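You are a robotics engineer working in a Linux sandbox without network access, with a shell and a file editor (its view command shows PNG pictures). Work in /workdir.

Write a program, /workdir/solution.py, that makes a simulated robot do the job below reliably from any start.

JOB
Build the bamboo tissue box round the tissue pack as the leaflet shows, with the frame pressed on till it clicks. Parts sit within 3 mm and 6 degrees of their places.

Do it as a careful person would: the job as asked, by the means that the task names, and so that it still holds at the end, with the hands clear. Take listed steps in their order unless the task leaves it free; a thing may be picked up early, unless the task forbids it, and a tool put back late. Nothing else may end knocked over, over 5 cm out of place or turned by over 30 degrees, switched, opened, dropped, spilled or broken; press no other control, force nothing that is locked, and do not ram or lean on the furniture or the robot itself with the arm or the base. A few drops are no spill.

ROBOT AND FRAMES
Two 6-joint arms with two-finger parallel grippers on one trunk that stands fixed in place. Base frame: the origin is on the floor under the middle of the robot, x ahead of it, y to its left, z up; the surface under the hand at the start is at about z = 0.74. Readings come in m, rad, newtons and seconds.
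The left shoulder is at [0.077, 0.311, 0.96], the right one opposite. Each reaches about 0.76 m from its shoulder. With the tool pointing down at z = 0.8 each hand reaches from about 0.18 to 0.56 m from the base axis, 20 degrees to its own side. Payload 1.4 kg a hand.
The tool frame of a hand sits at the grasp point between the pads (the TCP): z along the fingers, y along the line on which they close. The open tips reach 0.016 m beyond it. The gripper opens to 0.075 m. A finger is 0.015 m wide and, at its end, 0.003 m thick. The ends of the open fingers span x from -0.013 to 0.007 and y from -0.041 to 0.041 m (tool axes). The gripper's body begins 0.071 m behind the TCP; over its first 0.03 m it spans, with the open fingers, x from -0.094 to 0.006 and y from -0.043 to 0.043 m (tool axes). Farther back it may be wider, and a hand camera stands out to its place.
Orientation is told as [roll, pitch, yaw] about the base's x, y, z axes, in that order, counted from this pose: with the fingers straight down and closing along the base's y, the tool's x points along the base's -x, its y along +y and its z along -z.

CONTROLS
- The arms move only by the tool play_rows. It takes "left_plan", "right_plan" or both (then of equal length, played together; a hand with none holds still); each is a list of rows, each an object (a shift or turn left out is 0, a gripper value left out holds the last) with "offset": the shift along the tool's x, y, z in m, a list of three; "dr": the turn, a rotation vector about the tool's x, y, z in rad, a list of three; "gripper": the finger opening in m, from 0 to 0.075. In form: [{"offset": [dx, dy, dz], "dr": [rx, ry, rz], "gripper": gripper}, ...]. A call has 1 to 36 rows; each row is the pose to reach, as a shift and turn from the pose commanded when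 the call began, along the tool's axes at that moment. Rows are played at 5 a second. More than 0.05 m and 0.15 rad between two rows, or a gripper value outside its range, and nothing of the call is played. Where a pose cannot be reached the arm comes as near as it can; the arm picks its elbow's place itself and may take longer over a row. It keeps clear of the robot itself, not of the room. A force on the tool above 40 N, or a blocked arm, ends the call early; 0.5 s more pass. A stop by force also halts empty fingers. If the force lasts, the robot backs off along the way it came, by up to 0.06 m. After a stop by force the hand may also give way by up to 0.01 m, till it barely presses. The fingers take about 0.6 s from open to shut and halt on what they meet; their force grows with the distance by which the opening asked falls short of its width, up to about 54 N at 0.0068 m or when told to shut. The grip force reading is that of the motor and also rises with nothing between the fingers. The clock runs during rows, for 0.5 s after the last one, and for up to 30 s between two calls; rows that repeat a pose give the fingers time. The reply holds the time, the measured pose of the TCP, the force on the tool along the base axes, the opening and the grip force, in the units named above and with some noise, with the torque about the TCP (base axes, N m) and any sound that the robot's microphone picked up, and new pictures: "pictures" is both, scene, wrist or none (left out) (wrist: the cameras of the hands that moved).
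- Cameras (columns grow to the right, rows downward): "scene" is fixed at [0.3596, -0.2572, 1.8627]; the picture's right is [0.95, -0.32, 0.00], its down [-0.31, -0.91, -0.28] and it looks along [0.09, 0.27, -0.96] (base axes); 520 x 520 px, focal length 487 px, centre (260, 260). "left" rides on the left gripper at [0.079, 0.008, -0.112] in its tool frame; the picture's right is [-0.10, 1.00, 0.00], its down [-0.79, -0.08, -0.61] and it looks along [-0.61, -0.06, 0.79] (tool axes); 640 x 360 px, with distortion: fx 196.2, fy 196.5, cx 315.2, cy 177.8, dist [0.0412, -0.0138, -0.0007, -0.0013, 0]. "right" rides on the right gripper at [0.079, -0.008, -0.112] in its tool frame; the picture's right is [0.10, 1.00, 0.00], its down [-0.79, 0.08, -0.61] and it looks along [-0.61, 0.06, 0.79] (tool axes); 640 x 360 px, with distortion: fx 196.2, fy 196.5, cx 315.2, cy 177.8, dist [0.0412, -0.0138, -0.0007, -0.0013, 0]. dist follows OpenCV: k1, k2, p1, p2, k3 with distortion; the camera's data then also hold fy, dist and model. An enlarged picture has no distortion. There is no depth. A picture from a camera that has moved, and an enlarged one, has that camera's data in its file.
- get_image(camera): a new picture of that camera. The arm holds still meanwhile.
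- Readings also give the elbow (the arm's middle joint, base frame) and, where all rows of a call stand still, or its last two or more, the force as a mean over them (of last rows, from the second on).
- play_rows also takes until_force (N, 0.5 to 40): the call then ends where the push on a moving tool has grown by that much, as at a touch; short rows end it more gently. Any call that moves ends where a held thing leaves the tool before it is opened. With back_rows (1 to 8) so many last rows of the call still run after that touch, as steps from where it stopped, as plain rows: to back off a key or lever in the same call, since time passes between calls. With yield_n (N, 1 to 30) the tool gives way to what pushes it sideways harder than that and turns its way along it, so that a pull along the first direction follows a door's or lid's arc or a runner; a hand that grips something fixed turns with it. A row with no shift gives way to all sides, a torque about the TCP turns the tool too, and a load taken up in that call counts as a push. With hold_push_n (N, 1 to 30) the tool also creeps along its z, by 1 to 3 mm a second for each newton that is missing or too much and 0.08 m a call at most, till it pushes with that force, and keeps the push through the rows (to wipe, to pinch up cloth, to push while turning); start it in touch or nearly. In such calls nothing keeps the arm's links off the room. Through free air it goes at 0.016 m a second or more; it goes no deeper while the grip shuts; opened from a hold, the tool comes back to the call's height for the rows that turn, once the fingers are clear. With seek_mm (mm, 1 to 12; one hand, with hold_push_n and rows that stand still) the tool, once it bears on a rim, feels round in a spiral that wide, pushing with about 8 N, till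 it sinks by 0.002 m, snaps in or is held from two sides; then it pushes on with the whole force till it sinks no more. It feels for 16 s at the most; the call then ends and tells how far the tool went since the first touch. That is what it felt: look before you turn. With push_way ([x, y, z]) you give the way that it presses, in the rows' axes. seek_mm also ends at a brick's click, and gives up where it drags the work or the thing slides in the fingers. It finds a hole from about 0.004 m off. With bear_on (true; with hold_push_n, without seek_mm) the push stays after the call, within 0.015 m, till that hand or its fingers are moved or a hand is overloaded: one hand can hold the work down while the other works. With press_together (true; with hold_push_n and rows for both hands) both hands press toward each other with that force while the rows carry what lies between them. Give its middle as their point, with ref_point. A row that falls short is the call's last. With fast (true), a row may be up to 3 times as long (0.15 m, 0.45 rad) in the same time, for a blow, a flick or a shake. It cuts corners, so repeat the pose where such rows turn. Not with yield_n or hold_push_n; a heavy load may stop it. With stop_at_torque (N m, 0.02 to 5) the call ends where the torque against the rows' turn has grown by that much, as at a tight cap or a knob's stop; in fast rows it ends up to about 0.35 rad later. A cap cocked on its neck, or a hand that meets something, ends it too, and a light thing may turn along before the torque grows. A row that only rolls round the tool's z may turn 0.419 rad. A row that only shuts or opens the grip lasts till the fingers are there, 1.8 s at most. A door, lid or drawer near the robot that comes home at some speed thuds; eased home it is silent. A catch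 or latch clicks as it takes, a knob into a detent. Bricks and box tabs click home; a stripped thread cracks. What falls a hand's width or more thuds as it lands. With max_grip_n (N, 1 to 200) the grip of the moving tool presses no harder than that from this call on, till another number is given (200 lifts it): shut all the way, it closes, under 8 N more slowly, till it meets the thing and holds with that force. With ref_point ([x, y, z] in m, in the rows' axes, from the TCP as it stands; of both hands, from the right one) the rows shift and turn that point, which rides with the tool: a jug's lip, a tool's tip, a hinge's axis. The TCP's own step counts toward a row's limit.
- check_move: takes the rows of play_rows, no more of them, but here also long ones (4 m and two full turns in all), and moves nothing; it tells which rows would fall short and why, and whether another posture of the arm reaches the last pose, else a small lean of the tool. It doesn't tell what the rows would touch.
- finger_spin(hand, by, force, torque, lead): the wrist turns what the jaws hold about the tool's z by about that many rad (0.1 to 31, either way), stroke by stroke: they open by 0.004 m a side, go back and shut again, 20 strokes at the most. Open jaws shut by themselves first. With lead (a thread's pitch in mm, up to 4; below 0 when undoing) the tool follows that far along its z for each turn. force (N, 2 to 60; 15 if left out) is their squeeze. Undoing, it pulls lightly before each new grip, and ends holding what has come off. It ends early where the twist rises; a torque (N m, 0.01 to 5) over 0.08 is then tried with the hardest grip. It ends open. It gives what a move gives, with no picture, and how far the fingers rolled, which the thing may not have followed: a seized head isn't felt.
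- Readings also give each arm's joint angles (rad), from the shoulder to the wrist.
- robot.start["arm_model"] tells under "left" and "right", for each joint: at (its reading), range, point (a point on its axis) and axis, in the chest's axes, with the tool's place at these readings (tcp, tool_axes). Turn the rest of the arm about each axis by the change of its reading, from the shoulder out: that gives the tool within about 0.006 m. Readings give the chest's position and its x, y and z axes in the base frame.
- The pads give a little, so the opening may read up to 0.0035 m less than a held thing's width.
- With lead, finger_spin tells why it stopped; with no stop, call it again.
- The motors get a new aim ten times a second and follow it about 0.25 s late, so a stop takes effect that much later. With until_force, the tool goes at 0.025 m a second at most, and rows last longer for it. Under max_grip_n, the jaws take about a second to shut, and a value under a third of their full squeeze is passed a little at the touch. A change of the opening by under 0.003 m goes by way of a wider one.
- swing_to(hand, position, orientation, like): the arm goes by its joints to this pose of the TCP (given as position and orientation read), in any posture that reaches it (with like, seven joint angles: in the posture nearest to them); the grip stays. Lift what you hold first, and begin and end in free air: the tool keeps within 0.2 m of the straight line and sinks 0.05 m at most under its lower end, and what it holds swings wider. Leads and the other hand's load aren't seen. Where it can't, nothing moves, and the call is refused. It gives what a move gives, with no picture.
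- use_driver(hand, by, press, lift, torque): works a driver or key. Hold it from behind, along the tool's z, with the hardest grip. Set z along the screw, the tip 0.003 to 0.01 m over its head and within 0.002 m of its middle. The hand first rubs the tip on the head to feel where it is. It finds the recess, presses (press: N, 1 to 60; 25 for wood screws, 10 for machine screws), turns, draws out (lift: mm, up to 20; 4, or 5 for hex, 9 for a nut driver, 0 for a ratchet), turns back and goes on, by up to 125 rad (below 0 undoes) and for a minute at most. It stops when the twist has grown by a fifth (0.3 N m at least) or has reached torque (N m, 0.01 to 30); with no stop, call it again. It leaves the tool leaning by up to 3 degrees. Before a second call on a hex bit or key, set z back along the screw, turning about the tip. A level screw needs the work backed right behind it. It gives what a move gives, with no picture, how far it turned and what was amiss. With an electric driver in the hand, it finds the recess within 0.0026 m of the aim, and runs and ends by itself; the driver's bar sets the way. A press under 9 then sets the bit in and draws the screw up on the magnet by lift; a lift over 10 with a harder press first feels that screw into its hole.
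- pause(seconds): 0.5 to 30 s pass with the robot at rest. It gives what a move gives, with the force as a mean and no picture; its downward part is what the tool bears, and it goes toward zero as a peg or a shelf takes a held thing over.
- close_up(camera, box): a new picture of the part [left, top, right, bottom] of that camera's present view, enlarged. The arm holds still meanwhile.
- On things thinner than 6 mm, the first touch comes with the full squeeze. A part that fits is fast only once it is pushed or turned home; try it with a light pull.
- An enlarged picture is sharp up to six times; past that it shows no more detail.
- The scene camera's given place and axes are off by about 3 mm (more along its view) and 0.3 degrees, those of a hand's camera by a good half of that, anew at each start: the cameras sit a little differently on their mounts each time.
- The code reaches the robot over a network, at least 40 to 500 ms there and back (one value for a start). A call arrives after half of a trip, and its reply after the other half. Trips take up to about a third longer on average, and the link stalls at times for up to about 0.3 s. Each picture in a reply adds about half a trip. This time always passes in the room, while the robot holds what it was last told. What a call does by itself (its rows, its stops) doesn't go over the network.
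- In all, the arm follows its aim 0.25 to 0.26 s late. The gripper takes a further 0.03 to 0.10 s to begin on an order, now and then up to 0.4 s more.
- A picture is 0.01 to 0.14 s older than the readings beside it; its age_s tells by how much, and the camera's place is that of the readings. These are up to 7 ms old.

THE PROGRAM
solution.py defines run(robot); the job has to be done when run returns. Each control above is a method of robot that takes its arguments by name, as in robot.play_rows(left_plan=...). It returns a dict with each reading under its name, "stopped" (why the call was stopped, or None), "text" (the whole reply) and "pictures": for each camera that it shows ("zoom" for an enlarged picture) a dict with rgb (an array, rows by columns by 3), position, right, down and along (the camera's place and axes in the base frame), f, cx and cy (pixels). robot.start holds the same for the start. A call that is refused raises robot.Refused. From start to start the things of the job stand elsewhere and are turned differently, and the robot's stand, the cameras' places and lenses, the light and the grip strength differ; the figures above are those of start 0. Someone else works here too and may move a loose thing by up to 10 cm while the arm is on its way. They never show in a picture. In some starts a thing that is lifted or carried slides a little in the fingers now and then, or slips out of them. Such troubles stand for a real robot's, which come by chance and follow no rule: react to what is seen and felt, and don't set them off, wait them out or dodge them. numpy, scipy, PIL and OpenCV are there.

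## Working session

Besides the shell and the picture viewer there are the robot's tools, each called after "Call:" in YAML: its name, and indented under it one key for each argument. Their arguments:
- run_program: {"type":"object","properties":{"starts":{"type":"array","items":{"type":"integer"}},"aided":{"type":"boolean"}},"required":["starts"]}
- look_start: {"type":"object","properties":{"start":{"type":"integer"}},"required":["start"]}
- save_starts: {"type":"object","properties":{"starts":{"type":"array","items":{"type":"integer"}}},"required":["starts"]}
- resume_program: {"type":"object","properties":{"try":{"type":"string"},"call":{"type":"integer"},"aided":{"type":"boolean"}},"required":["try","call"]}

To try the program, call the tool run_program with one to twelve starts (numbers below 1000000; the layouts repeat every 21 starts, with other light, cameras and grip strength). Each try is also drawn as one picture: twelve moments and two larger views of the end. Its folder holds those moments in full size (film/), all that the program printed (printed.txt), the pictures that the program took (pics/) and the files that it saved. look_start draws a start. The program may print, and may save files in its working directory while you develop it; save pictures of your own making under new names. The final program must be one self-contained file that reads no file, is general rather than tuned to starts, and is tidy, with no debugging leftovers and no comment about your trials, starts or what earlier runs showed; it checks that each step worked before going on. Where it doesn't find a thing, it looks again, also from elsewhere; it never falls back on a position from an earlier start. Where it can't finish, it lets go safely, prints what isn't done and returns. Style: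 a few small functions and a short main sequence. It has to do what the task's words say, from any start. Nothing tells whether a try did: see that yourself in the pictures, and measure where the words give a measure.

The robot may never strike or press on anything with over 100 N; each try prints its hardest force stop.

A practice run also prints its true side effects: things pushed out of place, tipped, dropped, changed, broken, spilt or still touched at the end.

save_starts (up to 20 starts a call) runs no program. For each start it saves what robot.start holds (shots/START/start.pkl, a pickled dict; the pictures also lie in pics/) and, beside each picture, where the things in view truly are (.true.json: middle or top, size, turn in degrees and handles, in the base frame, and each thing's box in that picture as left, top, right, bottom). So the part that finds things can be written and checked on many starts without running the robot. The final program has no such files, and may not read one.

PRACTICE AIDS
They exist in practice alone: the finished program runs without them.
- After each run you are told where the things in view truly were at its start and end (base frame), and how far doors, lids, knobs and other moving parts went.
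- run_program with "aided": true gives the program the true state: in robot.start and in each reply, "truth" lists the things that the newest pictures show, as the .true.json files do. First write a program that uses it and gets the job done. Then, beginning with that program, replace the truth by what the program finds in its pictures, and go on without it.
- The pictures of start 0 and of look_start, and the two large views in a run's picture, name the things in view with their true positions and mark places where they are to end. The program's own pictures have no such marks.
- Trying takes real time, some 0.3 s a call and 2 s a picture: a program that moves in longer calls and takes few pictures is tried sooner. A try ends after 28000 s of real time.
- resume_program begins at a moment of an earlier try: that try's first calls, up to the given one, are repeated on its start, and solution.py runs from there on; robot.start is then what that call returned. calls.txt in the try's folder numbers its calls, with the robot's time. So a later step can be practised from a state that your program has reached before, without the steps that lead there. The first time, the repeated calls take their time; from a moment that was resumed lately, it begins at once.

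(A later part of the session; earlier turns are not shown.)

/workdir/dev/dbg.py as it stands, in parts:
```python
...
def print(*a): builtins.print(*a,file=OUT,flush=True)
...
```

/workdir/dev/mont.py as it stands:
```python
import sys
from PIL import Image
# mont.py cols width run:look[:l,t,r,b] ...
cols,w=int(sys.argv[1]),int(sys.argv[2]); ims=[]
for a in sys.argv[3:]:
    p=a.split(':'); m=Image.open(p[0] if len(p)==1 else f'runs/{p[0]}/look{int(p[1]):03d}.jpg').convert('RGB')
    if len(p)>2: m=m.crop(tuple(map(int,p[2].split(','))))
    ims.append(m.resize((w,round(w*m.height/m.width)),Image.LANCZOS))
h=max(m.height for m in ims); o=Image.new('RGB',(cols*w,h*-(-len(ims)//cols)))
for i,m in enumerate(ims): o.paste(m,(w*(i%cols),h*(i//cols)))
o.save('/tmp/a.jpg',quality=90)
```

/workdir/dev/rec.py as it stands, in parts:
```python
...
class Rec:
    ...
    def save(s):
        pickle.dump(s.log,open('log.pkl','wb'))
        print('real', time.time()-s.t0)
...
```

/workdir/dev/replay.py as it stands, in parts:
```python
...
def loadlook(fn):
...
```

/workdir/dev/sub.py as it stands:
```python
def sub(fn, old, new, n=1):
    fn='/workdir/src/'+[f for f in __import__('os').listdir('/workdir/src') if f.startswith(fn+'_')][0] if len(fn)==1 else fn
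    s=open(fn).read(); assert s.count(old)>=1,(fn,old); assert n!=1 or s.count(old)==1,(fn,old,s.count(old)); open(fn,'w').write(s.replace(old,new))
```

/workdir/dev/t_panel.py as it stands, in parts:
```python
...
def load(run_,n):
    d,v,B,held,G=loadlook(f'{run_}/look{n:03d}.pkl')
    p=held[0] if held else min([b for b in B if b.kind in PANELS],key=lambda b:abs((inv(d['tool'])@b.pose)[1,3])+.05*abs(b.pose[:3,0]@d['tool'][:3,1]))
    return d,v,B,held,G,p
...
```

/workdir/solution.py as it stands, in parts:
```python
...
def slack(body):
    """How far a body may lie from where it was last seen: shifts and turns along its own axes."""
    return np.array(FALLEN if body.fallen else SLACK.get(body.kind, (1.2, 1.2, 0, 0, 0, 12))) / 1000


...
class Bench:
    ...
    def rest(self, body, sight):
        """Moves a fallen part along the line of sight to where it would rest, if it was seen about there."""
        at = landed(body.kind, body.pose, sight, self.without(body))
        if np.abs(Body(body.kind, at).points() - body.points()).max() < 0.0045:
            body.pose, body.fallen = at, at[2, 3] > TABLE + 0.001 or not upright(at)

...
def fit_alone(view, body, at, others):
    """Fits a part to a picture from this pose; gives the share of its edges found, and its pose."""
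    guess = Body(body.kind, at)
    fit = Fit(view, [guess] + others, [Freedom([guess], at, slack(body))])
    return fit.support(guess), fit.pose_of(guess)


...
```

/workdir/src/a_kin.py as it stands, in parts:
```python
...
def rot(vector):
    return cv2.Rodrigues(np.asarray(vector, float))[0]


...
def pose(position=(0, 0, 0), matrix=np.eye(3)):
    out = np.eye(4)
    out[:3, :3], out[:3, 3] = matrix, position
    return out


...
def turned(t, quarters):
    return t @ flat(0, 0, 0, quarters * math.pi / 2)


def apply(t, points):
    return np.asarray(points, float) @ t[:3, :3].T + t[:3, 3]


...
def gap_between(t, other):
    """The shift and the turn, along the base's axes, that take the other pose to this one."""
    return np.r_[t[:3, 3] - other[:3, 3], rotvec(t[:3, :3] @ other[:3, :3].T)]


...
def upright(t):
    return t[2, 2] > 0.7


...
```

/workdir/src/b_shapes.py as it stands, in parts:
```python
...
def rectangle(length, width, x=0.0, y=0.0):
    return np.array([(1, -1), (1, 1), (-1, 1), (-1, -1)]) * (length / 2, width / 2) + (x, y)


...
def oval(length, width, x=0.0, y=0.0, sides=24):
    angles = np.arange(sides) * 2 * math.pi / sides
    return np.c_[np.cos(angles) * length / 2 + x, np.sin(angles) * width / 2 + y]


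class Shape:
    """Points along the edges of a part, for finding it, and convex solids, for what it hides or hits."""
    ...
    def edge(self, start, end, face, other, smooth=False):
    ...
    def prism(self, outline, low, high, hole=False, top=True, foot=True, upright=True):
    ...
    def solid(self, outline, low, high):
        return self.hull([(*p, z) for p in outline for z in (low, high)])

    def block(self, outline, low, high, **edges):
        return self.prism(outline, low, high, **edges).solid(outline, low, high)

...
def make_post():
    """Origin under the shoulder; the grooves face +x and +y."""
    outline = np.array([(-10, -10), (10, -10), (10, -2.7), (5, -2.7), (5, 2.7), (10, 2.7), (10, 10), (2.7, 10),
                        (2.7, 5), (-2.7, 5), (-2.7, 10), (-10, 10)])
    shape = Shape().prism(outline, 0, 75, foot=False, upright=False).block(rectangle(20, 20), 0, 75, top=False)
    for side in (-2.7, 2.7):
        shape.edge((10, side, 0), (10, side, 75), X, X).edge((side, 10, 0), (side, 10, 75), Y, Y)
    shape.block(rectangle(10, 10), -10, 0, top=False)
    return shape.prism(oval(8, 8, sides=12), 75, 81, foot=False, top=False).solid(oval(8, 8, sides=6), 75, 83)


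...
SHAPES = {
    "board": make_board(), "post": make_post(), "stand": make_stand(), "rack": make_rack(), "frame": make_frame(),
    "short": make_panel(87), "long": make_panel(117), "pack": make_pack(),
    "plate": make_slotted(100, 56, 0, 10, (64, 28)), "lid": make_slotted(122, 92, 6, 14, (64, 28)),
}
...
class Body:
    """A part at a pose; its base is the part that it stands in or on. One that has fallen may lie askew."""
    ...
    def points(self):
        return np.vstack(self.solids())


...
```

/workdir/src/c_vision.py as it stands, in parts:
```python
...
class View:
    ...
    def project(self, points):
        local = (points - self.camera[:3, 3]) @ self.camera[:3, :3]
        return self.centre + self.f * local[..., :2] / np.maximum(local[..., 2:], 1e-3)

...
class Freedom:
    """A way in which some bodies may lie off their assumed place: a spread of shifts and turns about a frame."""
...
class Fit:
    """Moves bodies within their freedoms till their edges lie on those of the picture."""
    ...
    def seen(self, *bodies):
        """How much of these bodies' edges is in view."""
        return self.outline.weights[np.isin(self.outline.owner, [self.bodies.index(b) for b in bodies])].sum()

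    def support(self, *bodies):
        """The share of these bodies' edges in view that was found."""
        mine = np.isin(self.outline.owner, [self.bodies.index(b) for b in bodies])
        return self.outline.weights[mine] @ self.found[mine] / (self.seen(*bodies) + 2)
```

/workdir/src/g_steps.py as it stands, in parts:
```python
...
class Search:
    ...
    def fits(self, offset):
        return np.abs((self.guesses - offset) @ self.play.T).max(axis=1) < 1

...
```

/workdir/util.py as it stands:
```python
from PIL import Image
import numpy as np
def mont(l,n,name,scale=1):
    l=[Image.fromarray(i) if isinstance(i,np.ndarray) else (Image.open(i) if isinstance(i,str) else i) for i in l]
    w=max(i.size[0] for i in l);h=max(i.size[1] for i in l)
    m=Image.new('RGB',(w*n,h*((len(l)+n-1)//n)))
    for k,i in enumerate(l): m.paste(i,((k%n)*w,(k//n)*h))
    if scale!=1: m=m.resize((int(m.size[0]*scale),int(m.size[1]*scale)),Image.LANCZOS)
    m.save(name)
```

View /tmp/a.jpg

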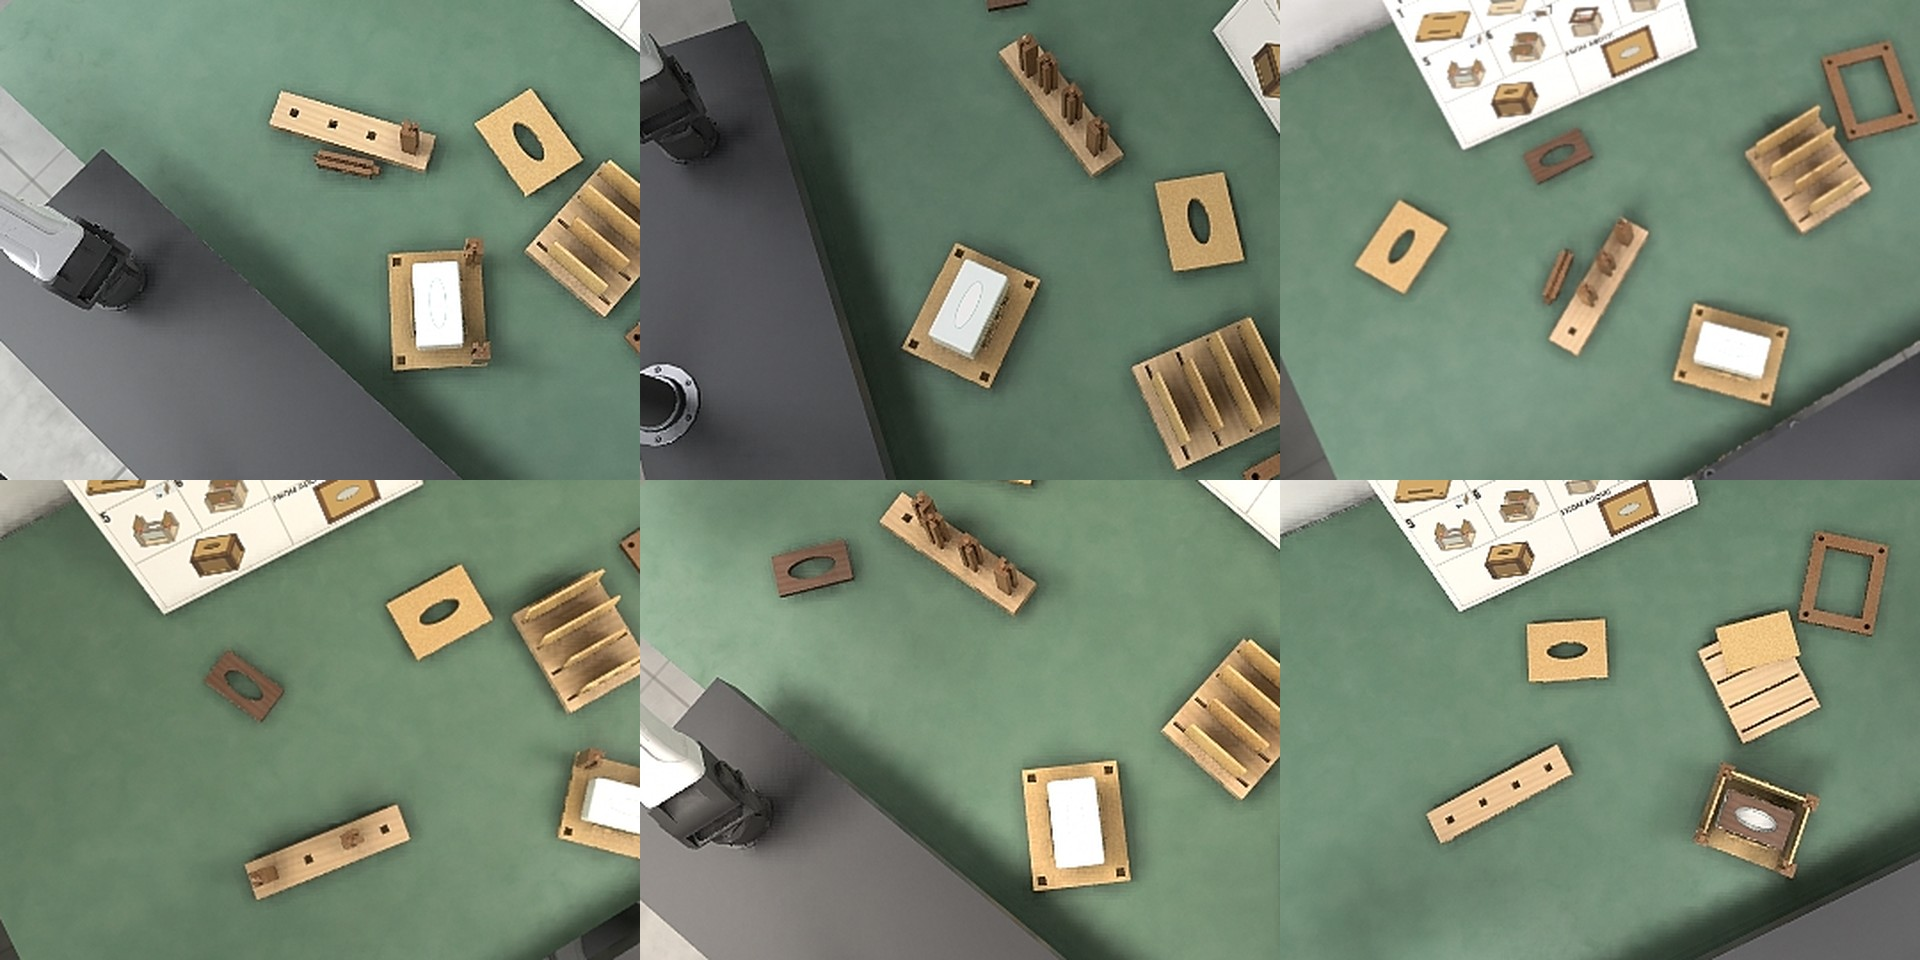

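```bash
cd /workdir && grep -v "^    #" runs/033_start144/out.txt | awk '/DROP post 6/,/===== plate/' | grep -v "down \|tried\|anywhere\|find_at\|still\|SURVEY" | cut -c1-170 | head -90
```

```text
DROP post 6
TROUBLE the post slipped out
grooves [0.75 0.73 0.88 0.93 0.75 0.73 0.62 0.61]
===== post
STANDUP left 0.5 False -0.7
  look025 l tool [-0.2 -1.4 -1.1 -0.1  0.1 -0.2] | post 0.92/23 [-0.4 -0.   0.8 -0.1  0.2  0.4]
  look026 l tool [-0.3  0.1  0.4  0.  -0.   0.1] | post 0.87/84 [-0.7 -0.2  0.3 -0.3 -0.1 -0.1]
grooves [0.9  0.73 0.76 0.9  0.89 0.73 0.71 0.87]
   at [-0.3  0.2  0.4  0.2  0.1  0.1] post 0.3 0
   wide post 0.81 0.81 -0.2 [ 0.5 -0.3 -1.3  0.  -0.  -0.2]
  look027 l tool [ 0.1  0.1 -0.5  0.1  0.1  0.1] | post 0.81/52 [-0.1 -0.5  0.1 -0.  -0.2  0.1]
grooves [0.82 0.72 0.72 0.82 0.86 0.69 0.64 0.79]
TROUBLE the post faces another way
===== post
   wide post 0.83 0.84 0.9 [ 0.7  0.2 -0.6  0.  -0.   0.1]
  look028 l tool [ 0.5 -0.7 -0.7  0.1 -0.8  0. ] | board 0.80/150 [-0.1  0.2 -0.   0.   0.   0.1] | post 0.83/41 [-0.2 -0.   0.4 -0.  -0.1 -0. ]
   wide board 0.78 0.78 0.1 [-0.3  0.2  0.2 -0.2  0.2  0. ]
   wide post 0.82 0.83 0.5 [ 0.7  0.1 -0.6  0.1  0.   0.1]
  look029 l tool [-0.3 -0.1  0.5  0.1 -0.2  0. ] | board 0.75/145 [-0.1  0.1  0.  -0.  -0.  -0.1] | post 0.82/40 [-0.2 -0.1  0.3 -0.1 -0.1 -0. ]
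  look030 l tool [ 0.1 -0.2 -0.7 -0.   0.4 -0.1] | board 0.85/154 [ 0.1 -0.1 -0.   0.   0.   0.2] | post 0.90/39 [-0.2 -0.4 -2.6 -0.3 -0.2  0.4]
SEATED post True [-0.3 -0.1 -2.6 -0.3  0.1  0.2]
===== post
PLAN post ('left', 0.0, array([ 0. ,  0. , 63.6]), 0.0) None
  look031 l tool [ 0.4  0.5  2.  -0.3  0.2  0. ] | stand 0.97/130 [ 0.5  0.   0.   0.  -0.   0.5]
  look032 l tool [-0.   1.1 -0.5  0.   0.2  0.1] | post 0.92/68 [ 0.2 -0.6 -0.   0.   0.   0.3]
grooves [0.92 0.87 0.8  0.87]
   at [ 1.5  0.9  2.  -0.1 -0.  -0.1] post 0.8 0
   wide post 0.9 0.92 12.0 [ 0.2 -0.2  4.3  0.2  0.3 -0. ]
  look033 l tool [-0.1 -0.3 -0.3 -0.  -0.1 -0.1] | post 0.90/61 [-1.4 -0.2 -1.3 -0.2 -0.4  0. ]
TROUBLE the post slipped out
grooves [0.44 0.42 0.5  0.48 0.5  0.53 0.45 0.47]
grooves [0.32 0.37 0.39 0.37 0.3  0.33 0.36 0.32]
grooves [0.44 0.42 0.56 0.58 0.59 0.46 0.42 0.41]
grooves [0.18 0.19 0.21 0.22 0.25 0.21 0.2  0.2 ]
grooves [0.9  0.84 0.77 0.84]
===== post
PLAN post ('left', 0.0, array([ 0. ,  0. , 63.6]), 0.0) None
  look034 l tool [-1.2  0.2  0.4  0.1 -0.   0. ] | post 0.94/48 [ 0.9 -0.6 -1.6  0.2  0.   0.2]
  look035 l tool [-0.4 -0.1  0.5  0.  -0.1  0. ] | post 0.94/76 [-0.4 -0.5 -0.7  0.  -0.1  0.4]
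grooves [0.94 0.9  0.84 0.89]
   at [ 0.1 -1.2 -1.2  0.1 -0.2 -0.1] post -0.3 0
   wide post 0.95 0.95 0.3 [-0.7 -0.1  0.   0.1 -0.1 -0. ]
  look036 l tool [-0.2  0.5 -0.8 -0.1 -0.1  0.1] | post 0.95/68 [ 0.1 -0.6  0.1 -0.2  0.   0. ]
   wide post 0.95 0.95 0.4 [-1.1 -0.2  1.6  0.   0.8 -0.1]
  look037 l tool [ 0.2  0.5 -1.2  0.  -0.   0. ] | board 0.85/115 [-0.1 -0.3  0.  -0.  -0.  -0.1] | post 0.95/55 [-0.5 -0.2 -0.1  0.3 -0.1  0.1]
   wide post 0.93 0.94 0.5 [-0.5 -0.1  1.6 -0.   1.3 -0.1]
  look038 l tool [-0.1 -0.  -0.2 -0.   0.  -0. ] | board 0.83/109 [ 0.1  0.  -0.   0.   0.   0.1] | post 0.93/55 [-0.1  0.  -0.1  0.4 -0.4  0.1]
  look039 l tool [-0.2 -0.1 -0.2 -0.1 -0.   0. ] | board 0.81/105 [ 0.2  0.1 -0.  -0.  -0.  -0. ] | post 0.95/69 [-0.5 -0.7 -2.4  0.1 -0.7 -0.1]
SEATED post True [-1.  -0.2 -2.4 -0.4 -0.6 -0.1]
===== post
PLAN post ('left', 0.0, array([ 0. ,  0. , 63.6]), 0.0) None
  look040 l tool [0.8 0.3 0.5 0.4 0.1 0. ] | stand 0.97/104 [ 0.2 -0.1  0.   0.  -0.   0.1]
  look041 l tool [ 0.4 -0.7  0.9 -0.   0.2 -0.1] | post 0.85/41 [-0.3  0.3  0.   0.1 -0.3  0.8]
grooves [0.85 0.9  0.86 0.8 ]
TROUBLE the post faces another way
===== post
PLAN post ('left', 0.0, array([ 0. ,  0. , 63.6]), 0.0) None
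  look042 l tool [ 0.  -0.9 -0.1 -0.2 -0.1 -0.1] | stand 0.98/149 [ 0.1  0.   0.   0.  -0.  -0. ]
  look043 l tool [ 0.1  0.3  0.3 -0.1 -0.1 -0. ] | post 0.93/67 [ 0.   0.1 -0.  -0.3 -0.2  0.2]
grooves [0.94 0.88 0.8  0.87]
   at [-0.3 -0.3  0.7  0.  -0.   0.1] post -0.3 0
   wide post 0.95 0.95 0.2 [-0.6 -0.5  0.6  0.4 -0.2 -0. ]
  look044 l tool [-0.1  0.5 -0.6 -0.1 -0.  -0. ] | post 0.95/58 [ 0.4 -0.4 -0.1 -0.4 -0.3  0. ]
DROP post 7
TROUBLE the post slipped out
grooves [0.75 0.68 0.64 0.68 0.83 0.76 0.79 0.86]
===== post
STANDUP left 0.5 True -0.7
  look045 l tool [-1.  -0.1 -0.5  0.3  0.3 -0. ] | post 0.92/41 [-0.8 -0.2  0.3  0.5  2.1  0.1]
  look046 l tool [ 0.6  0.6  0.2 -0.1 -0.2 -0. ] | post 0.85/91 [-0.   0.2  0.4 -0.1 -0.9 -0.1]
grooves [0.86 0.79 0.83 0.89 0.75 0.72 0.72 0.75]
   at [-0.5 -0.   0.5  0.2  0.  -0.1] post -0.1 0
   wide post 0.7 0.71 0.9 [ 0.6 -0.  -0.7 -0.1  0.1 -0.1]
  look047 l tool [ 0.2  0.5 -0.7  0.1  0.1  0.1] | post 0.70/48 [-0.2 -0.  -0.1  0.   0.   0.1]
grooves [0.71 0.67 0.77 0.79 0.61 0.64 0.64 0.61]
   wide post 0.78 0.78 0.0 [ 0.2 -0.1  0.3 -0.   0.1 -0.1]
  look048 l tool [ 1.4 -0.3  0.2  0.  -0.4  0. ] | stand 0.97/63 [-1.   0.1 -0.   0.  -0.   0.1] | post 0.78/36 [ 0.1 -0.2  0.1 -0.1  0.1  0. ]
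   wide post 0.82 0.82 0.3 [ 0.4 -0.1 -0.4 -0.   0.  -0.1]
  look049 l tool [ 0.3 -0.8  0.   0.1 -0.1 -0.2] | stand 0.97/72 [ 0.2  0.4 -0.  -0.  -0.  -0. ] | post 0.82/34 [ 0.1 -0.1  0.1  0.   0.1  0.1]
  look050 l tool [-0.2  0.2 -0.4  0.1  0.   0.1] | stand 0.95/82 [-0.1 -0.1  0.   0.  -0.   0. ] | post 0.78/31 [-0.4 -0.2 -0.6 -0.2 -0.1 -0.3]
SEATED post True [ 0.1 -0.3 -0.6  0.1 -0.2 -0.3]
PLAN post ('left', 0.0, array([ 0. ,  0. , 63.6]), 0.0) None
  look051 l tool [-1.8  0.7  0.2 -0.1  0.4  0.2] | stand 0.98/96 [ 0.6 -0.2 -0.  -0.   0.   0. ]
  look052 l tool [ 0.2  0.3  1.  -0.1 -0.   0. ] | post 0.77/40 [-0.2 -0.1 -0.   0.2 -0.1 -0.3]
grooves [0.77 0.54 0.61 0.86]
TROUBLE the post faces another way
===== post
PLAN post ('left', 0.0, array([ 0. ,  0. , 63.6]), 0.0) None
  look053 l tool [ 0.1 -1.1 -0.1 -0.  -0.  -0.2] | stand 0.98/144 [-0.1  0.3  0.   0.   0.   0. ]
  look054 l tool [ 0.3 -0.4  0.2  0.  -0.  -0. ] | post 0.92/49 [-0.1 -0.2 -0.  -0.  -0.1  0.4]
```

```bash
cd /workdir && cat dev/t_ends.py dev/replay.py dev/lib.py; python3 - <<'EOF'
import pickle
from PIL import Image
o=Image.new('RGB',(1920,1080))
for i,n in enumerate((26,27,28,30)):
    d=pickle.load(open(f'runs/033_start144/look{n:03d}.pkl','rb'))
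    o.paste(Image.fromarray(d['rgb']).resize((960,540),Image.LANCZOS),(960*(i%2),540*(i//2)))
o.save('/tmp/a.jpg',quality=90)
EOF
```

```text
exec(open('dev/replay.py').read())
import builtins,re
for run in ['032_start153','025_start25','025_start32','025_start39','025_start48']+sys.argv[1:]:
    on=0
    for l in open(f'runs/{run}/out.txt'):
        if l.startswith('STANDUP'): on=3; builtins.print(run,l.strip())
        elif l.startswith('  look') and on:
            on-=1; n=l.split()[0]
            d,v,B,held,g=loadlook(f'runs/{run}/{n}.pkl')
            p=[b for b in B if b.kind=='post' and not upright(b.pose)]
            if not p: continue
            p=p[0]; p.fallen=not held
            builtins.print('  ',n,'held' if held else '    ',end=' ')
            find_grooves(v,p,[b for b in B if b is not p]+g)
exec(open('dev/lib.py').read())
def mm(t): return np.r_[t[:3]*1000,np.degrees(t[3:])].round(2)
def loadlook(fn):
    d=pickle.load(open(fn,'rb'))
    v=View(dict(rgb=d['rgb'],f=d['f'],cx=d['centre'][0]+.5,cy=d['centre'][1]+.5),d['camera'])
    B=[Body(k,p,shape=SHAPES.get(k,SHAPES['post'])) for k,p,h,b in d['bodies'] if k not in('finger','palm')]
    meta=[x for x in d['bodies'] if x[0] not in('finger','palm')]
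    for b,m in zip(B,meta):
        b.base=next((x for x in B if x.kind==m[3]),None)
    held=[b for b,m in zip(B,meta) if m[2]]
    return d,v,B,held,gripper(d['tool'],d['gap'])
import sys,json,pickle,glob,time,os
sys.path[:0]=['/workdir']
from util import *
for _f in sorted(glob.glob('/workdir/src/[a-y]_*.py')): exec(compile(open(_f).read(),_f,'exec'))
np.set_printoptions(precision=3,suppress=True,linewidth=170)
def loadpic(p):
    c=json.load(open(p.replace('.png','.json'))); c={k:(np.array(v) if isinstance(v,list) else v) for k,v in c.items()}
    c['rgb']=np.array(Image.open(p).convert('RGB'))
    if 'dist' in c:
        K=np.array([[c['f'],0,c['cx']-.5],[0,c['fy'],c['cy']-.5],[0,0,1]]);K2=K.copy();K2[1,1]=c['f']
        c['rgb']=cv2.undistort(c['rgb'],K,c['dist'],None,K2)
    return c
def draw(fit,s=2,prior=False):
    im=cv2.resize(fit.view.rgb,None,fx=s,fy=s,interpolation=cv2.INTER_CUBIC)
    if len(fit.rest)==0: return im
    if prior:
        for p in fit.pixels(fit.amount*0): cv2.circle(im,tuple(((p+.5)*s-.5).round().astype(int)),1,(255,255,0),-1)
    for p,f in zip(fit.pixels(fit.amount),fit.found):
        cv2.circle(im,tuple((((p+.5)*s-.5)*16).round().astype(int)),14,(0,0,255) if f>.5 else (255,0,0),-1,cv2.LINE_AA,4)
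    return im
KIND={'floor board':'board','grooved post':'post','short panel':'short','long panel':'long','tissue pack':'pack','press plate':'plate','slotted lid':'lid','box frame':'frame','post stand':'stand','panel rack':'rack'}
def truebodies(th,postyaw=0):
    o=[]
    for t in th:
        if t['name'] not in KIND: continue
        k=KIND[t['name']]; z=t['foot_top_z'][0]+(.01 if k=='post' else 0)
        o.append(Body(k,flat(*t['centre'][:2],z,math.radians(t['yaw']+(postyaw if k=='post' else 0)))))
    return o
def truth(i): return json.load(open(f'/workdir/shots/{i}/pics/000_scene.true.json'))['things']
```

View /tmp/a.jpg

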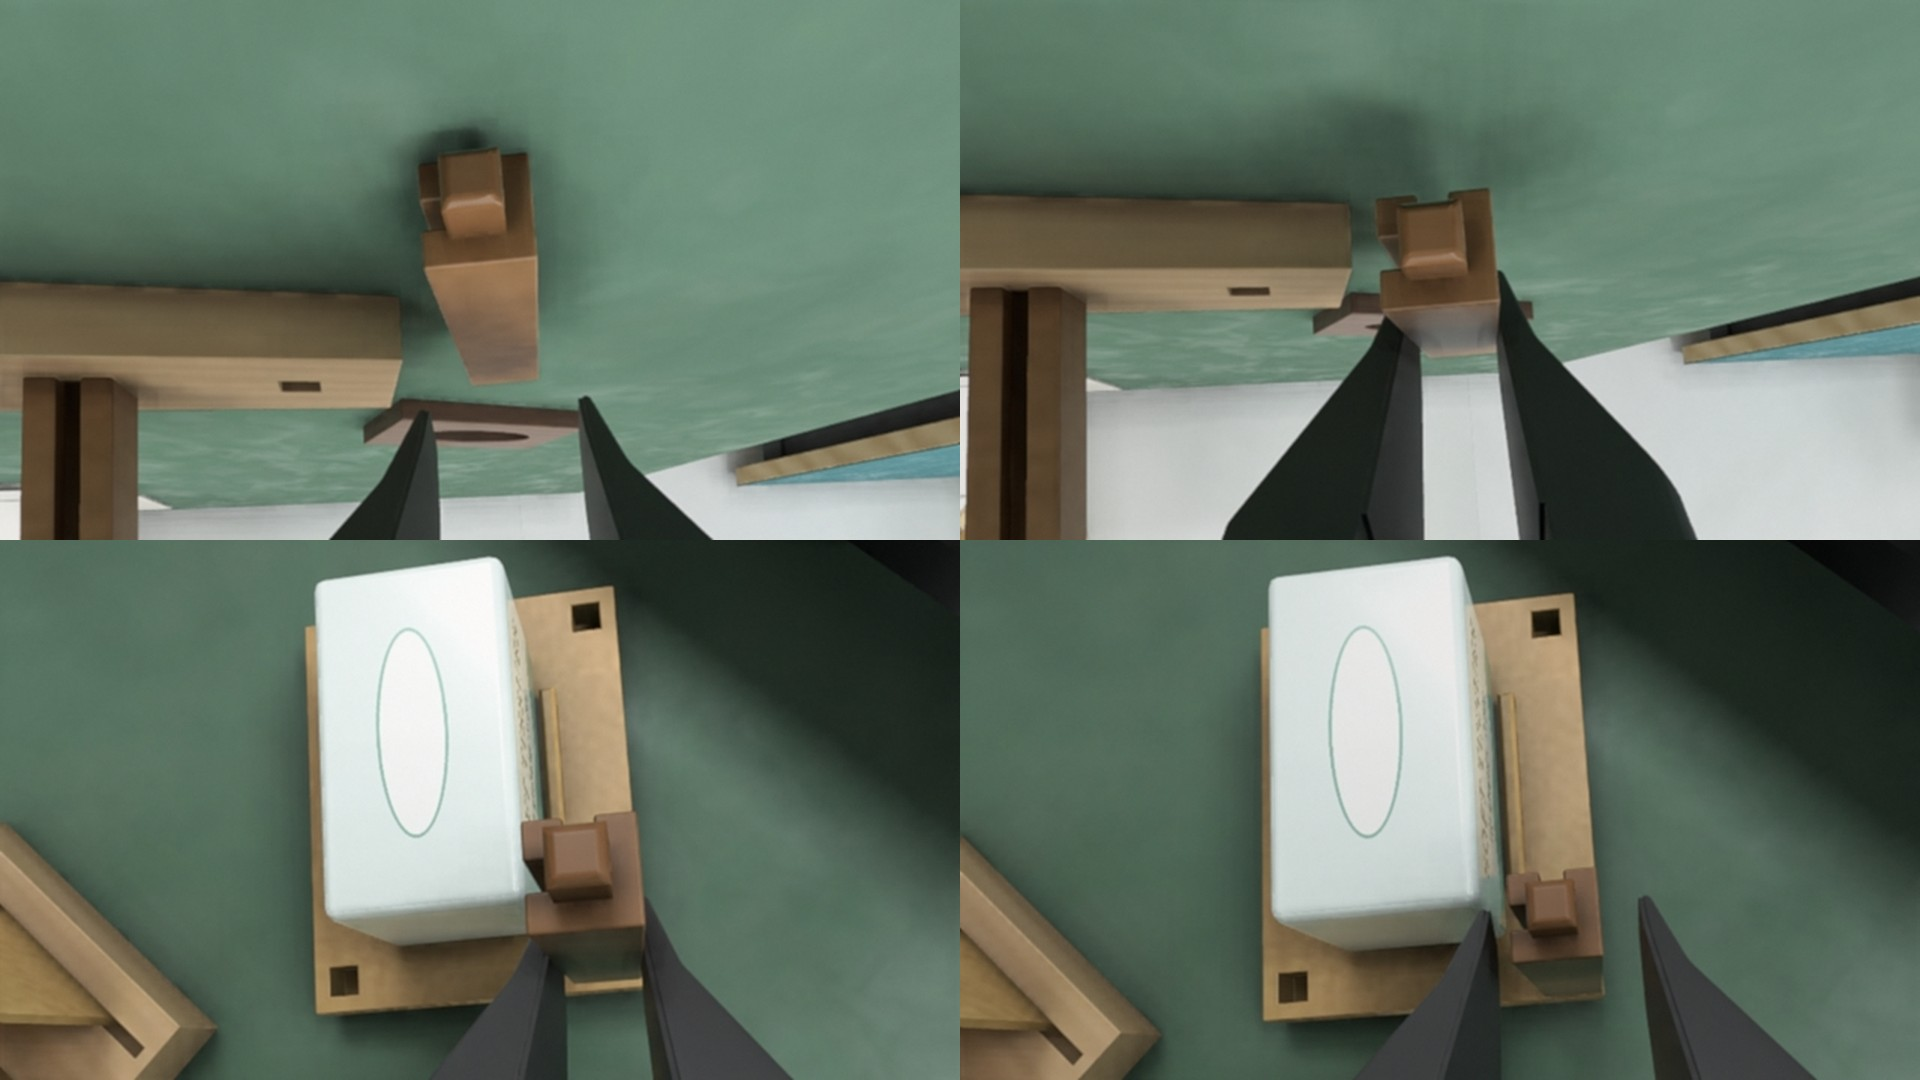

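```bash
cd /workdir && export OMP_NUM_THREADS=1 OPENBLAS_NUM_THREADS=1 && cat > dev/t_ends2.py <<'EOF'
exec(open('dev/replay.py').read())
import builtins,re
cases=[]
for f in sorted(glob.glob('runs/*/out.txt')):
    run=f.split('/')[1]; on=0
    for l in open(f):
        if l.startswith('STANDUP'): on=3
        elif l.startswith('  look') and on:
            on-=1; n=l.split()[0]
            if on==2 or not os.path.exists(f'runs/{run}/{n}.pkl'): continue
            d,v,B,held,g=loadlook(f'runs/{run}/{n}.pkl')
            p=[b for b in B if b.kind=='post' and not upright(b.pose)]
            if p: cases.append((run,n))
builtins.print(len(cases)); json.dump(cases,open('dev/ends.json','w'))
W=240; o=Image.new('RGB',(8*W,W*-(-len(cases)//8)))
from PIL import ImageDraw
for i,(run,n) in enumerate(cases):
    d,v,B,held,g=loadlook(f'runs/{run}/{n}.pkl'); p=[b for b in B if b.kind=='post' and not upright(b.pose)][0]
    px=v.project(p.points()); c=(px.min(0)+px.max(0))/2; h=np.ptp(px,axis=0).max()/2+8
    m=Image.fromarray(d['rgb']).crop(tuple(map(int,(*(c-h),*(c+h))))).resize((W,W),Image.LANCZOS)
    near='peg' if apply(inv(p.pose),v.camera[:3,3])[2]>0.0375 else 'foot'
    ImageDraw.Draw(m).text((2,2),f'{i} {run[:3]}_{run[9:]} {n[4:]} {near} {apply(inv(p.pose),v.camera[:3,3])[2]*1000:.0f}',fill=(255,255,0))
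    o.paste(m,(W*(i%8),W*(i//8)))
o.save('/tmp/a.jpg',quality=90)
EOF
python3 dev/t_ends2.py
```

```text
79
```

View /tmp/a.jpg

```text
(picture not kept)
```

```bash
cd /workdir && export OMP_NUM_THREADS=1 OPENBLAS_NUM_THREADS=1 && cat > dev/t_ends3.py <<'EOF'
exec(open('dev/replay.py').read())
import builtins
cases=json.load(open('dev/ends.json'))
def variant(k):
    outline = np.array([(-10, -10), (10, -10), (10, -2.7), (5, -2.7), (5, 2.7), (10, 2.7), (10, 10), (2.7, 10),(2.7, 5), (-2.7, 5), (-2.7, 10), (-10, 10)])
    shape = Shape().prism(outline, 0, 75, foot=k>=2, upright=False).block(rectangle(20, 20), 0, 75, top=False, foot=k<2)
    for side in (-2.7, 2.7):
        shape.edge((10, side, 0), (10, side, 75), X, X).edge((side, 10, 0), (side, 10, 75), Y, Y)
    if k==0:
        shape.block(rectangle(10, 10), -10, 0, top=False)
        return shape.prism(oval(8, 8, sides=12), 75, 81, foot=False, top=False).solid(oval(8, 8, sides=6), 75, 83)
    if k in(1,2):
        shape.block(rectangle(10, 10), -9.3, 0, top=False)
        return shape.prism(oval(8, 8, sides=12), 75, 82, foot=False).solid(oval(8, 8, sides=6), 75, 83)
    shape.block(rectangle(10, 10), -8.7, 0, top=False).block(rectangle(7.4,7.4),-10,-8.7,top=False,upright=False)
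    return shape.prism(oval(8, 8, sides=12), 75, 81.5, foot=k==4).solid(oval(8, 8, sides=6), 75, 81.5).block(oval(5,5,sides=8),81.5,83,foot=False,upright=False)
k=int(sys.argv[1]); SHAPES['post']=variant(k); out=[]
for i,(run,n) in enumerate(cases):
    d,v,B,held,g=loadlook(f'runs/{run}/{n}.pkl'); p=[b for b in B if b.kind=='post' and not upright(b.pose)][0]
    p.fallen=not held; others=[b for b in B if b is not p]+g; r=[]
    ends=[p.pose, p.pose @ pose(Z * 0.075, rot(X * math.pi))]
    for at in ends[::-1 if i in(35,36) else 1]:
        for q in range(4):
            guess=Body('post',turned(at,q)); f=Fit(v,[guess]+others,[Freedom([guess],guess.pose,slack(p))])
            mine=f.outline.owner==0; zz=apply(inv(guess.pose),f.rest)[:,2]; e=mine&((zz<-1e-4)|(zz>0.0751))
            r.append((f.support(guess),f.seen(guess),f.outline.weights[e]@f.found[e],f.outline.weights[e].sum()))
    out.append(r)
np.save(f'/tmp/ends{k}.npy',out)
EOF
cat > dev/t_ends4.py <<'EOF'
import numpy as np,glob
np.set_printoptions(precision=2,suppress=True,linewidth=200)
for f in sorted(glob.glob('/tmp/ends?.npy')):
    a=np.load(f); s,n,ef,en=a.transpose(2,0,1)
    for name,sc in (('share',s),('net.6',(s*(n+2)-.6*n)/n.mean(1,keepdims=True)),('share+ends',s+0.3*ef/(en+2))):
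        m=sc[:,:4].max(1)-sc[:,4:].max(1); o=np.argsort(m)[:7]
        q=np.sort(sc[:,:4],axis=1); 
        print(f,name,'wrong',(m<0).sum(),'median %.3f'%np.median(m),o,m[o],'quarter margin p10 %.3f'%np.percentile(q[:,3]-q[:,2],10))
EOF
(for k in 0 2 4; do python3 dev/t_ends3.py $k; done) & (for k in 1 3; do python3 dev/t_ends3.py $k; done); wait; python3 dev/t_ends4.py
```

```text
/tmp/ends0.npy share wrong 1 median 0.147 [38 37  5  4 53 35  8] [-0.04  0.    0.01  0.02  0.03  0.06  0.07] quarter margin p10 0.000
/tmp/ends0.npy net.6 wrong 1 median 0.147 [22 38 51 49 23 37  5] [-0.09  0.    0.02  0.02  0.03  0.03  0.04] quarter margin p10 0.000
/tmp/ends0.npy share+ends wrong 0 median 0.323 [35 30 38 74 53 59 54] [0.07 0.08 0.12 0.13 0.13 0.17 0.19] quarter margin p10 0.000
/tmp/ends1.npy share wrong 0 median 0.170 [38 53 35 67  5 37  4] [0.02 0.03 0.04 0.05 0.05 0.07 0.1 ] quarter margin p10 0.000
/tmp/ends1.npy net.6 wrong 3 median 0.172 [67 22  2 35 38  5 14] [-0.11 -0.06 -0.06  0.02  0.03  0.03  0.04] quarter margin p10 0.000
/tmp/ends1.npy share+ends wrong 0 median 0.353 [35 38 53  5 30 37 67] [0.06 0.11 0.13 0.17 0.2  0.2  0.22] quarter margin p10 0.000
/tmp/ends2.npy share wrong 0 median 0.165 [35 38 53  5 67  4 37] [0.04 0.06 0.06 0.06 0.07 0.08 0.09] quarter margin p10 0.000
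/tmp/ends2.npy net.6 wrong 3 median 0.174 [22  2 67 35 51 14 38] [-0.06 -0.05 -0.04  0.02  0.04  0.04  0.06] quarter margin p10 0.000
/tmp/ends2.npy share+ends wrong 0 median 0.358 [35 53 38 30  5 73 37] [0.07 0.15 0.15 0.18 0.18 0.19 0.22] quarter margin p10 0.000
/tmp/ends3.npy share wrong 0 median 0.171 [53 35 63 46 39 73  5] [0.05 0.06 0.08 0.08 0.08 0.09 0.09] quarter margin p10 0.000
/tmp/ends3.npy net.6 wrong 1 median 0.166 [49 51 43 12 11 22  2] [-0.02  0.01  0.01  0.03  0.04  0.06  0.06] quarter margin p10 0.000
/tmp/ends3.npy share+ends wrong 0 median 0.320 [35 53 54 73 39 63 27] [0.09 0.13 0.13 0.14 0.14 0.17 0.18] quarter margin p10 0.000
/tmp/ends4.npy share wrong 0 median 0.169 [53 35 63 39 73 46 41] [0.06 0.06 0.08 0.08 0.08 0.08 0.09] quarter margin p10 0.000
/tmp/ends4.npy net.6 wrong 2 median 0.169 [49 51 43 11 12  2 22] [-0.03 -0.    0.    0.03  0.04  0.05  0.05] quarter margin p10 0.000
/tmp/ends4.npy share+ends wrong 0 median 0.317 [35 73 54 39 53 63 27] [0.09 0.13 0.14 0.14 0.14 0.17 0.18] quarter margin p10 0.000
```

```bash
cd /workdir && cat dev/sub.py && python3 - <<'EOF'
exec(open('dev/sub.py').read())
sub('b','''    shape = Shape().prism(outline, 0, 75, foot=False, upright=False).block(rectangle(20, 20), 0, 75, top=False)
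''','''    shape = Shape().prism(outline, 0, 75, upright=False).block(rectangle(20, 20), 0, 75, top=False, foot=False)
''')
sub('b','''    shape.block(rectangle(10, 10), -10, 0, top=False)
    return shape.prism(oval(8, 8, sides=12), 75, 81, foot=False, top=False).solid(oval(8, 8, sides=6), 75, 83)
''','''    shape.block(rectangle(10, 10), -8.7, 0, top=False).block(rectangle(7.4, 7.4), -10, -8.7, top=False, upright=False)
    shape.prism(oval(8, 8, sides=12), 75, 81.5, foot=False).solid(oval(8, 8, sides=6), 75, 81.5)
    return shape.block(oval(5, 5, sides=8), 81.5, 83, foot=False, upright=False)
''')
EOF
cat > dev/t_gro.py <<'EOF'
exec(open('dev/replay.py').read())
import builtins
new=SHAPES['post']
ns={}; exec(open('dev/src_bak11/a_kin.py').read()+open('dev/src_bak11/b_shapes.py').read(),ns); old=ns['SHAPES']['post']
cases=[]
for f in sorted(glob.glob('runs/03[12]*/out.txt')):
    prev=None
    for l in open(f):
        if l.startswith('grooves') and prev and prev.startswith('  look') and len(l.split())==5: cases.append((f[:-7]+prev.split()[0]+'.pkl'))
        prev=l
cases=cases[int(sys.argv[1])::2]; res=[]
for c in cases:
    row=[]
    for sh in (old,new):
        SHAPES['post']=sh
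        d,v,B,held,g=loadlook(c); p=min([b for b in B if b.kind=='post'],key=lambda b:norm((b.pose-d['tool'])[:2,3]))
        t=time.time(); fits=[fit_alone(v,p,turned(p.pose,q),[b for b in B if b is not p]+g) for q in range(4)]
        s=np.array([f[0] for f in fits]); o=np.sort(s)
        row+= [s.argmax(),o[-1],o[-1]-o[-2],time.time()-t,*(gap_between(fits[0][1],p.pose)[:2]*1000)]
    res.append(row)
res=np.array(res); builtins.print(len(res),'differ',(res[:,0]!=res[:,6]).sum()); builtins.print(np.percentile(res,[0,5,50,100],axis=0))
EOF
export OMP_NUM_THREADS=1 OPENBLAS_NUM_THREADS=1; python3 dev/t_gro.py 0 & python3 dev/t_gro.py 1; wait
```

```text
def sub(fn, old, new, n=1):
    fn='/workdir/src/'+[f for f in __import__('os').listdir('/workdir/src') if f.startswith(fn+'_')][0] if len(fn)==1 else fn
    s=open(fn).read(); assert s.count(old)>=1,(fn,old); assert n!=1 or s.count(old)==1,(fn,old,s.count(old)); open(fn,'w').write(s.replace(old,new))
46 differ 0
[[ 0.     0.844  0.002  0.095 -0.038 -0.21   0.     0.819  0.008  0.116 -0.036 -0.185]
 [ 0.     0.878  0.024  0.111 -0.028 -0.088  0.     0.836  0.02   0.124 -0.023 -0.12 ]
 [ 0.     0.929  0.051  0.162  0.024 -0.037  0.     0.893  0.046  0.19   0.022 -0.037]
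 [ 2.     0.974  0.091  0.293  0.129  0.118  2.     0.955  0.072  0.351  0.14   0.121]]
47 differ 0
[[ 0.     0.653  0.005  0.065 -0.101 -0.242  0.     0.684  0.007  0.063 -0.101 -0.241]
 [ 0.     0.874  0.021  0.082 -0.029 -0.108  0.     0.819  0.012  0.098 -0.033 -0.109]
 [ 0.     0.923  0.053  0.19   0.017 -0.004  0.     0.904  0.044  0.209  0.02  -0.009]
 [ 3.     0.962  0.079  0.326  0.105  0.083  3.     0.949  0.068  0.375  0.106  0.096]]
```

```bash
cd /workdir && cat > dev/t_gro2.py <<'EOF'
exec(open('dev/replay.py').read())
import builtins
cases=[]
for f in sorted(glob.glob('runs/02[6-9]*/out.txt')+glob.glob('runs/03[012]*/out.txt')):
    prev=None; L=open(f).read().split('\n')
    for i,l in enumerate(L):
        if l.startswith('grooves') and L[i-1].startswith('  look'):
            s=np.array(l[l.index('[')+1:l.index(']')].split(),float)
            if len(s)==4 and os.path.exists(f[:-7]+L[i-1].split()[0]+'.pkl'): cases.append((f[:-7]+L[i-1].split()[0]+'.pkl', int(s.argmax()) if 'another' in L[i+1] else 0))
cases=cases[int(sys.argv[1])::2]; res=[]
for c,tq in cases:
    d,v,B,held,g=loadlook(c); p=min([b for b in B if b.kind=='post'],key=lambda b:norm((b.pose-d['tool'])[:2,3])); r=[]
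    for q in range(4):
        guess=Body('post',turned(p.pose,q+tq)); f=Fit(v,[guess]+[b for b in B if b is not p]+g,[Freedom([guess],guess.pose,slack(p))])
        m=f.outline.owner==0
        r.append((apply(inv(guess.pose),f.rest[m])*1000,f.outline.weights[m],f.found[m]))
    res.append((c,tq,r))
pickle.dump(res,open(f'/tmp/gro{sys.argv[1]}.pkl','wb'))
EOF
cat > dev/t_gro3.py <<'EOF'
import pickle,numpy as np
np.set_printoptions(precision=2,suppress=True,linewidth=200)
R=pickle.load(open('/tmp/gro0.pkl','rb'))+pickle.load(open('/tmp/gro1.pkl','rb')); print(len(R),'flips',sum(r[1]!=0 for r in R))
def sh(w,f,m): return w[m]@f[m]/(w[m].sum()+2)
def mk(p): return (np.abs(p[:,:2]).min(1)<2.8)&(np.abs(p[:,:2]).max(1)>4.9)
M={'share':lambda p,w,f:sh(w,f,w>0),'marks':lambda p,w,f:sh(w,f,mk(p)),'top':lambda p,w,f:sh(w,f,mk(p)&(p[:,2]>74.9)),
   'net':lambda p,w,f:w@(f-.6),'netmarks':lambda p,w,f:(w*mk(p))@(f-.6),'miss':lambda p,w,f:w@(f-1),'net.8':lambda p,w,f:w@(f-.8)}
for k,fn in M.items():
    s=np.array([[fn(*x) for x in r[2]] for r in R]); m=s[:,0]-s[:,1:].max(1); o=np.argsort(m)[:8]
    print(k,'median %.3f'%np.median(m),o,m[o]/np.median(m))
    if k=='share': print([R[i][:2] for i in o])
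EOF
export OMP_NUM_THREADS=1 OPENBLAS_NUM_THREADS=1; python3 dev/t_gro2.py 0 & python3 dev/t_gro2.py 1; wait; python3 dev/t_gro3.py
```

```text
195 flips 3
share median 0.045 [ 51  52 150  97  82 179 149  53] [-0.21  0.17  0.17  0.27  0.27  0.27  0.43  0.43]
[('runs/031_start120/look043.pkl', 0), ('runs/031_start120/look047.pkl', 0), ('runs/031_start120/look053.pkl', 0), ('runs/032_start153/look059.pkl', 0), ('runs/032_start141/look042.pkl', 0), ('runs/032_start141/look033.pkl', 0), ('runs/031_start120/look045.pkl', 1), ('runs/031_start120/look061.pkl', 0)]
marks median 0.182 [ 53  52  51 150 148  82 149 180] [-0.7   0.22  0.27  0.27  0.32  0.35  0.36  0.37]
top median 0.210 [ 82  53  83  52  51  80  12 150] [0.28 0.3  0.33 0.33 0.41 0.5  0.53 0.56]
net median 3.094 [ 53  51  52  97  82 150   2 179] [-3.29 -2.8  -0.59  0.22  0.39  0.42  0.49  0.53]
netmarks median 3.077 [ 53  51  52  97 150 172  83   2] [-2.43 -2.25 -0.31  0.4   0.52  0.53  0.54  0.55]
miss median 2.389 [ 51  82 179 150 149  80  52  15] [-0.33 -0.33 -0.32 -0.15  0.05  0.14  0.22  0.23]
net.8 median 3.126 [ 53  51  52  97 150  82   2 153] [-0.94 -0.86 -0.02  0.24  0.31  0.37  0.48  0.55]
```

```bash
cd /workdir && python3 dev/mont.py 2 900 031_start120:43 031_start120:61 032_start141:42 032_start153:59
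```

```text
(no output)
```

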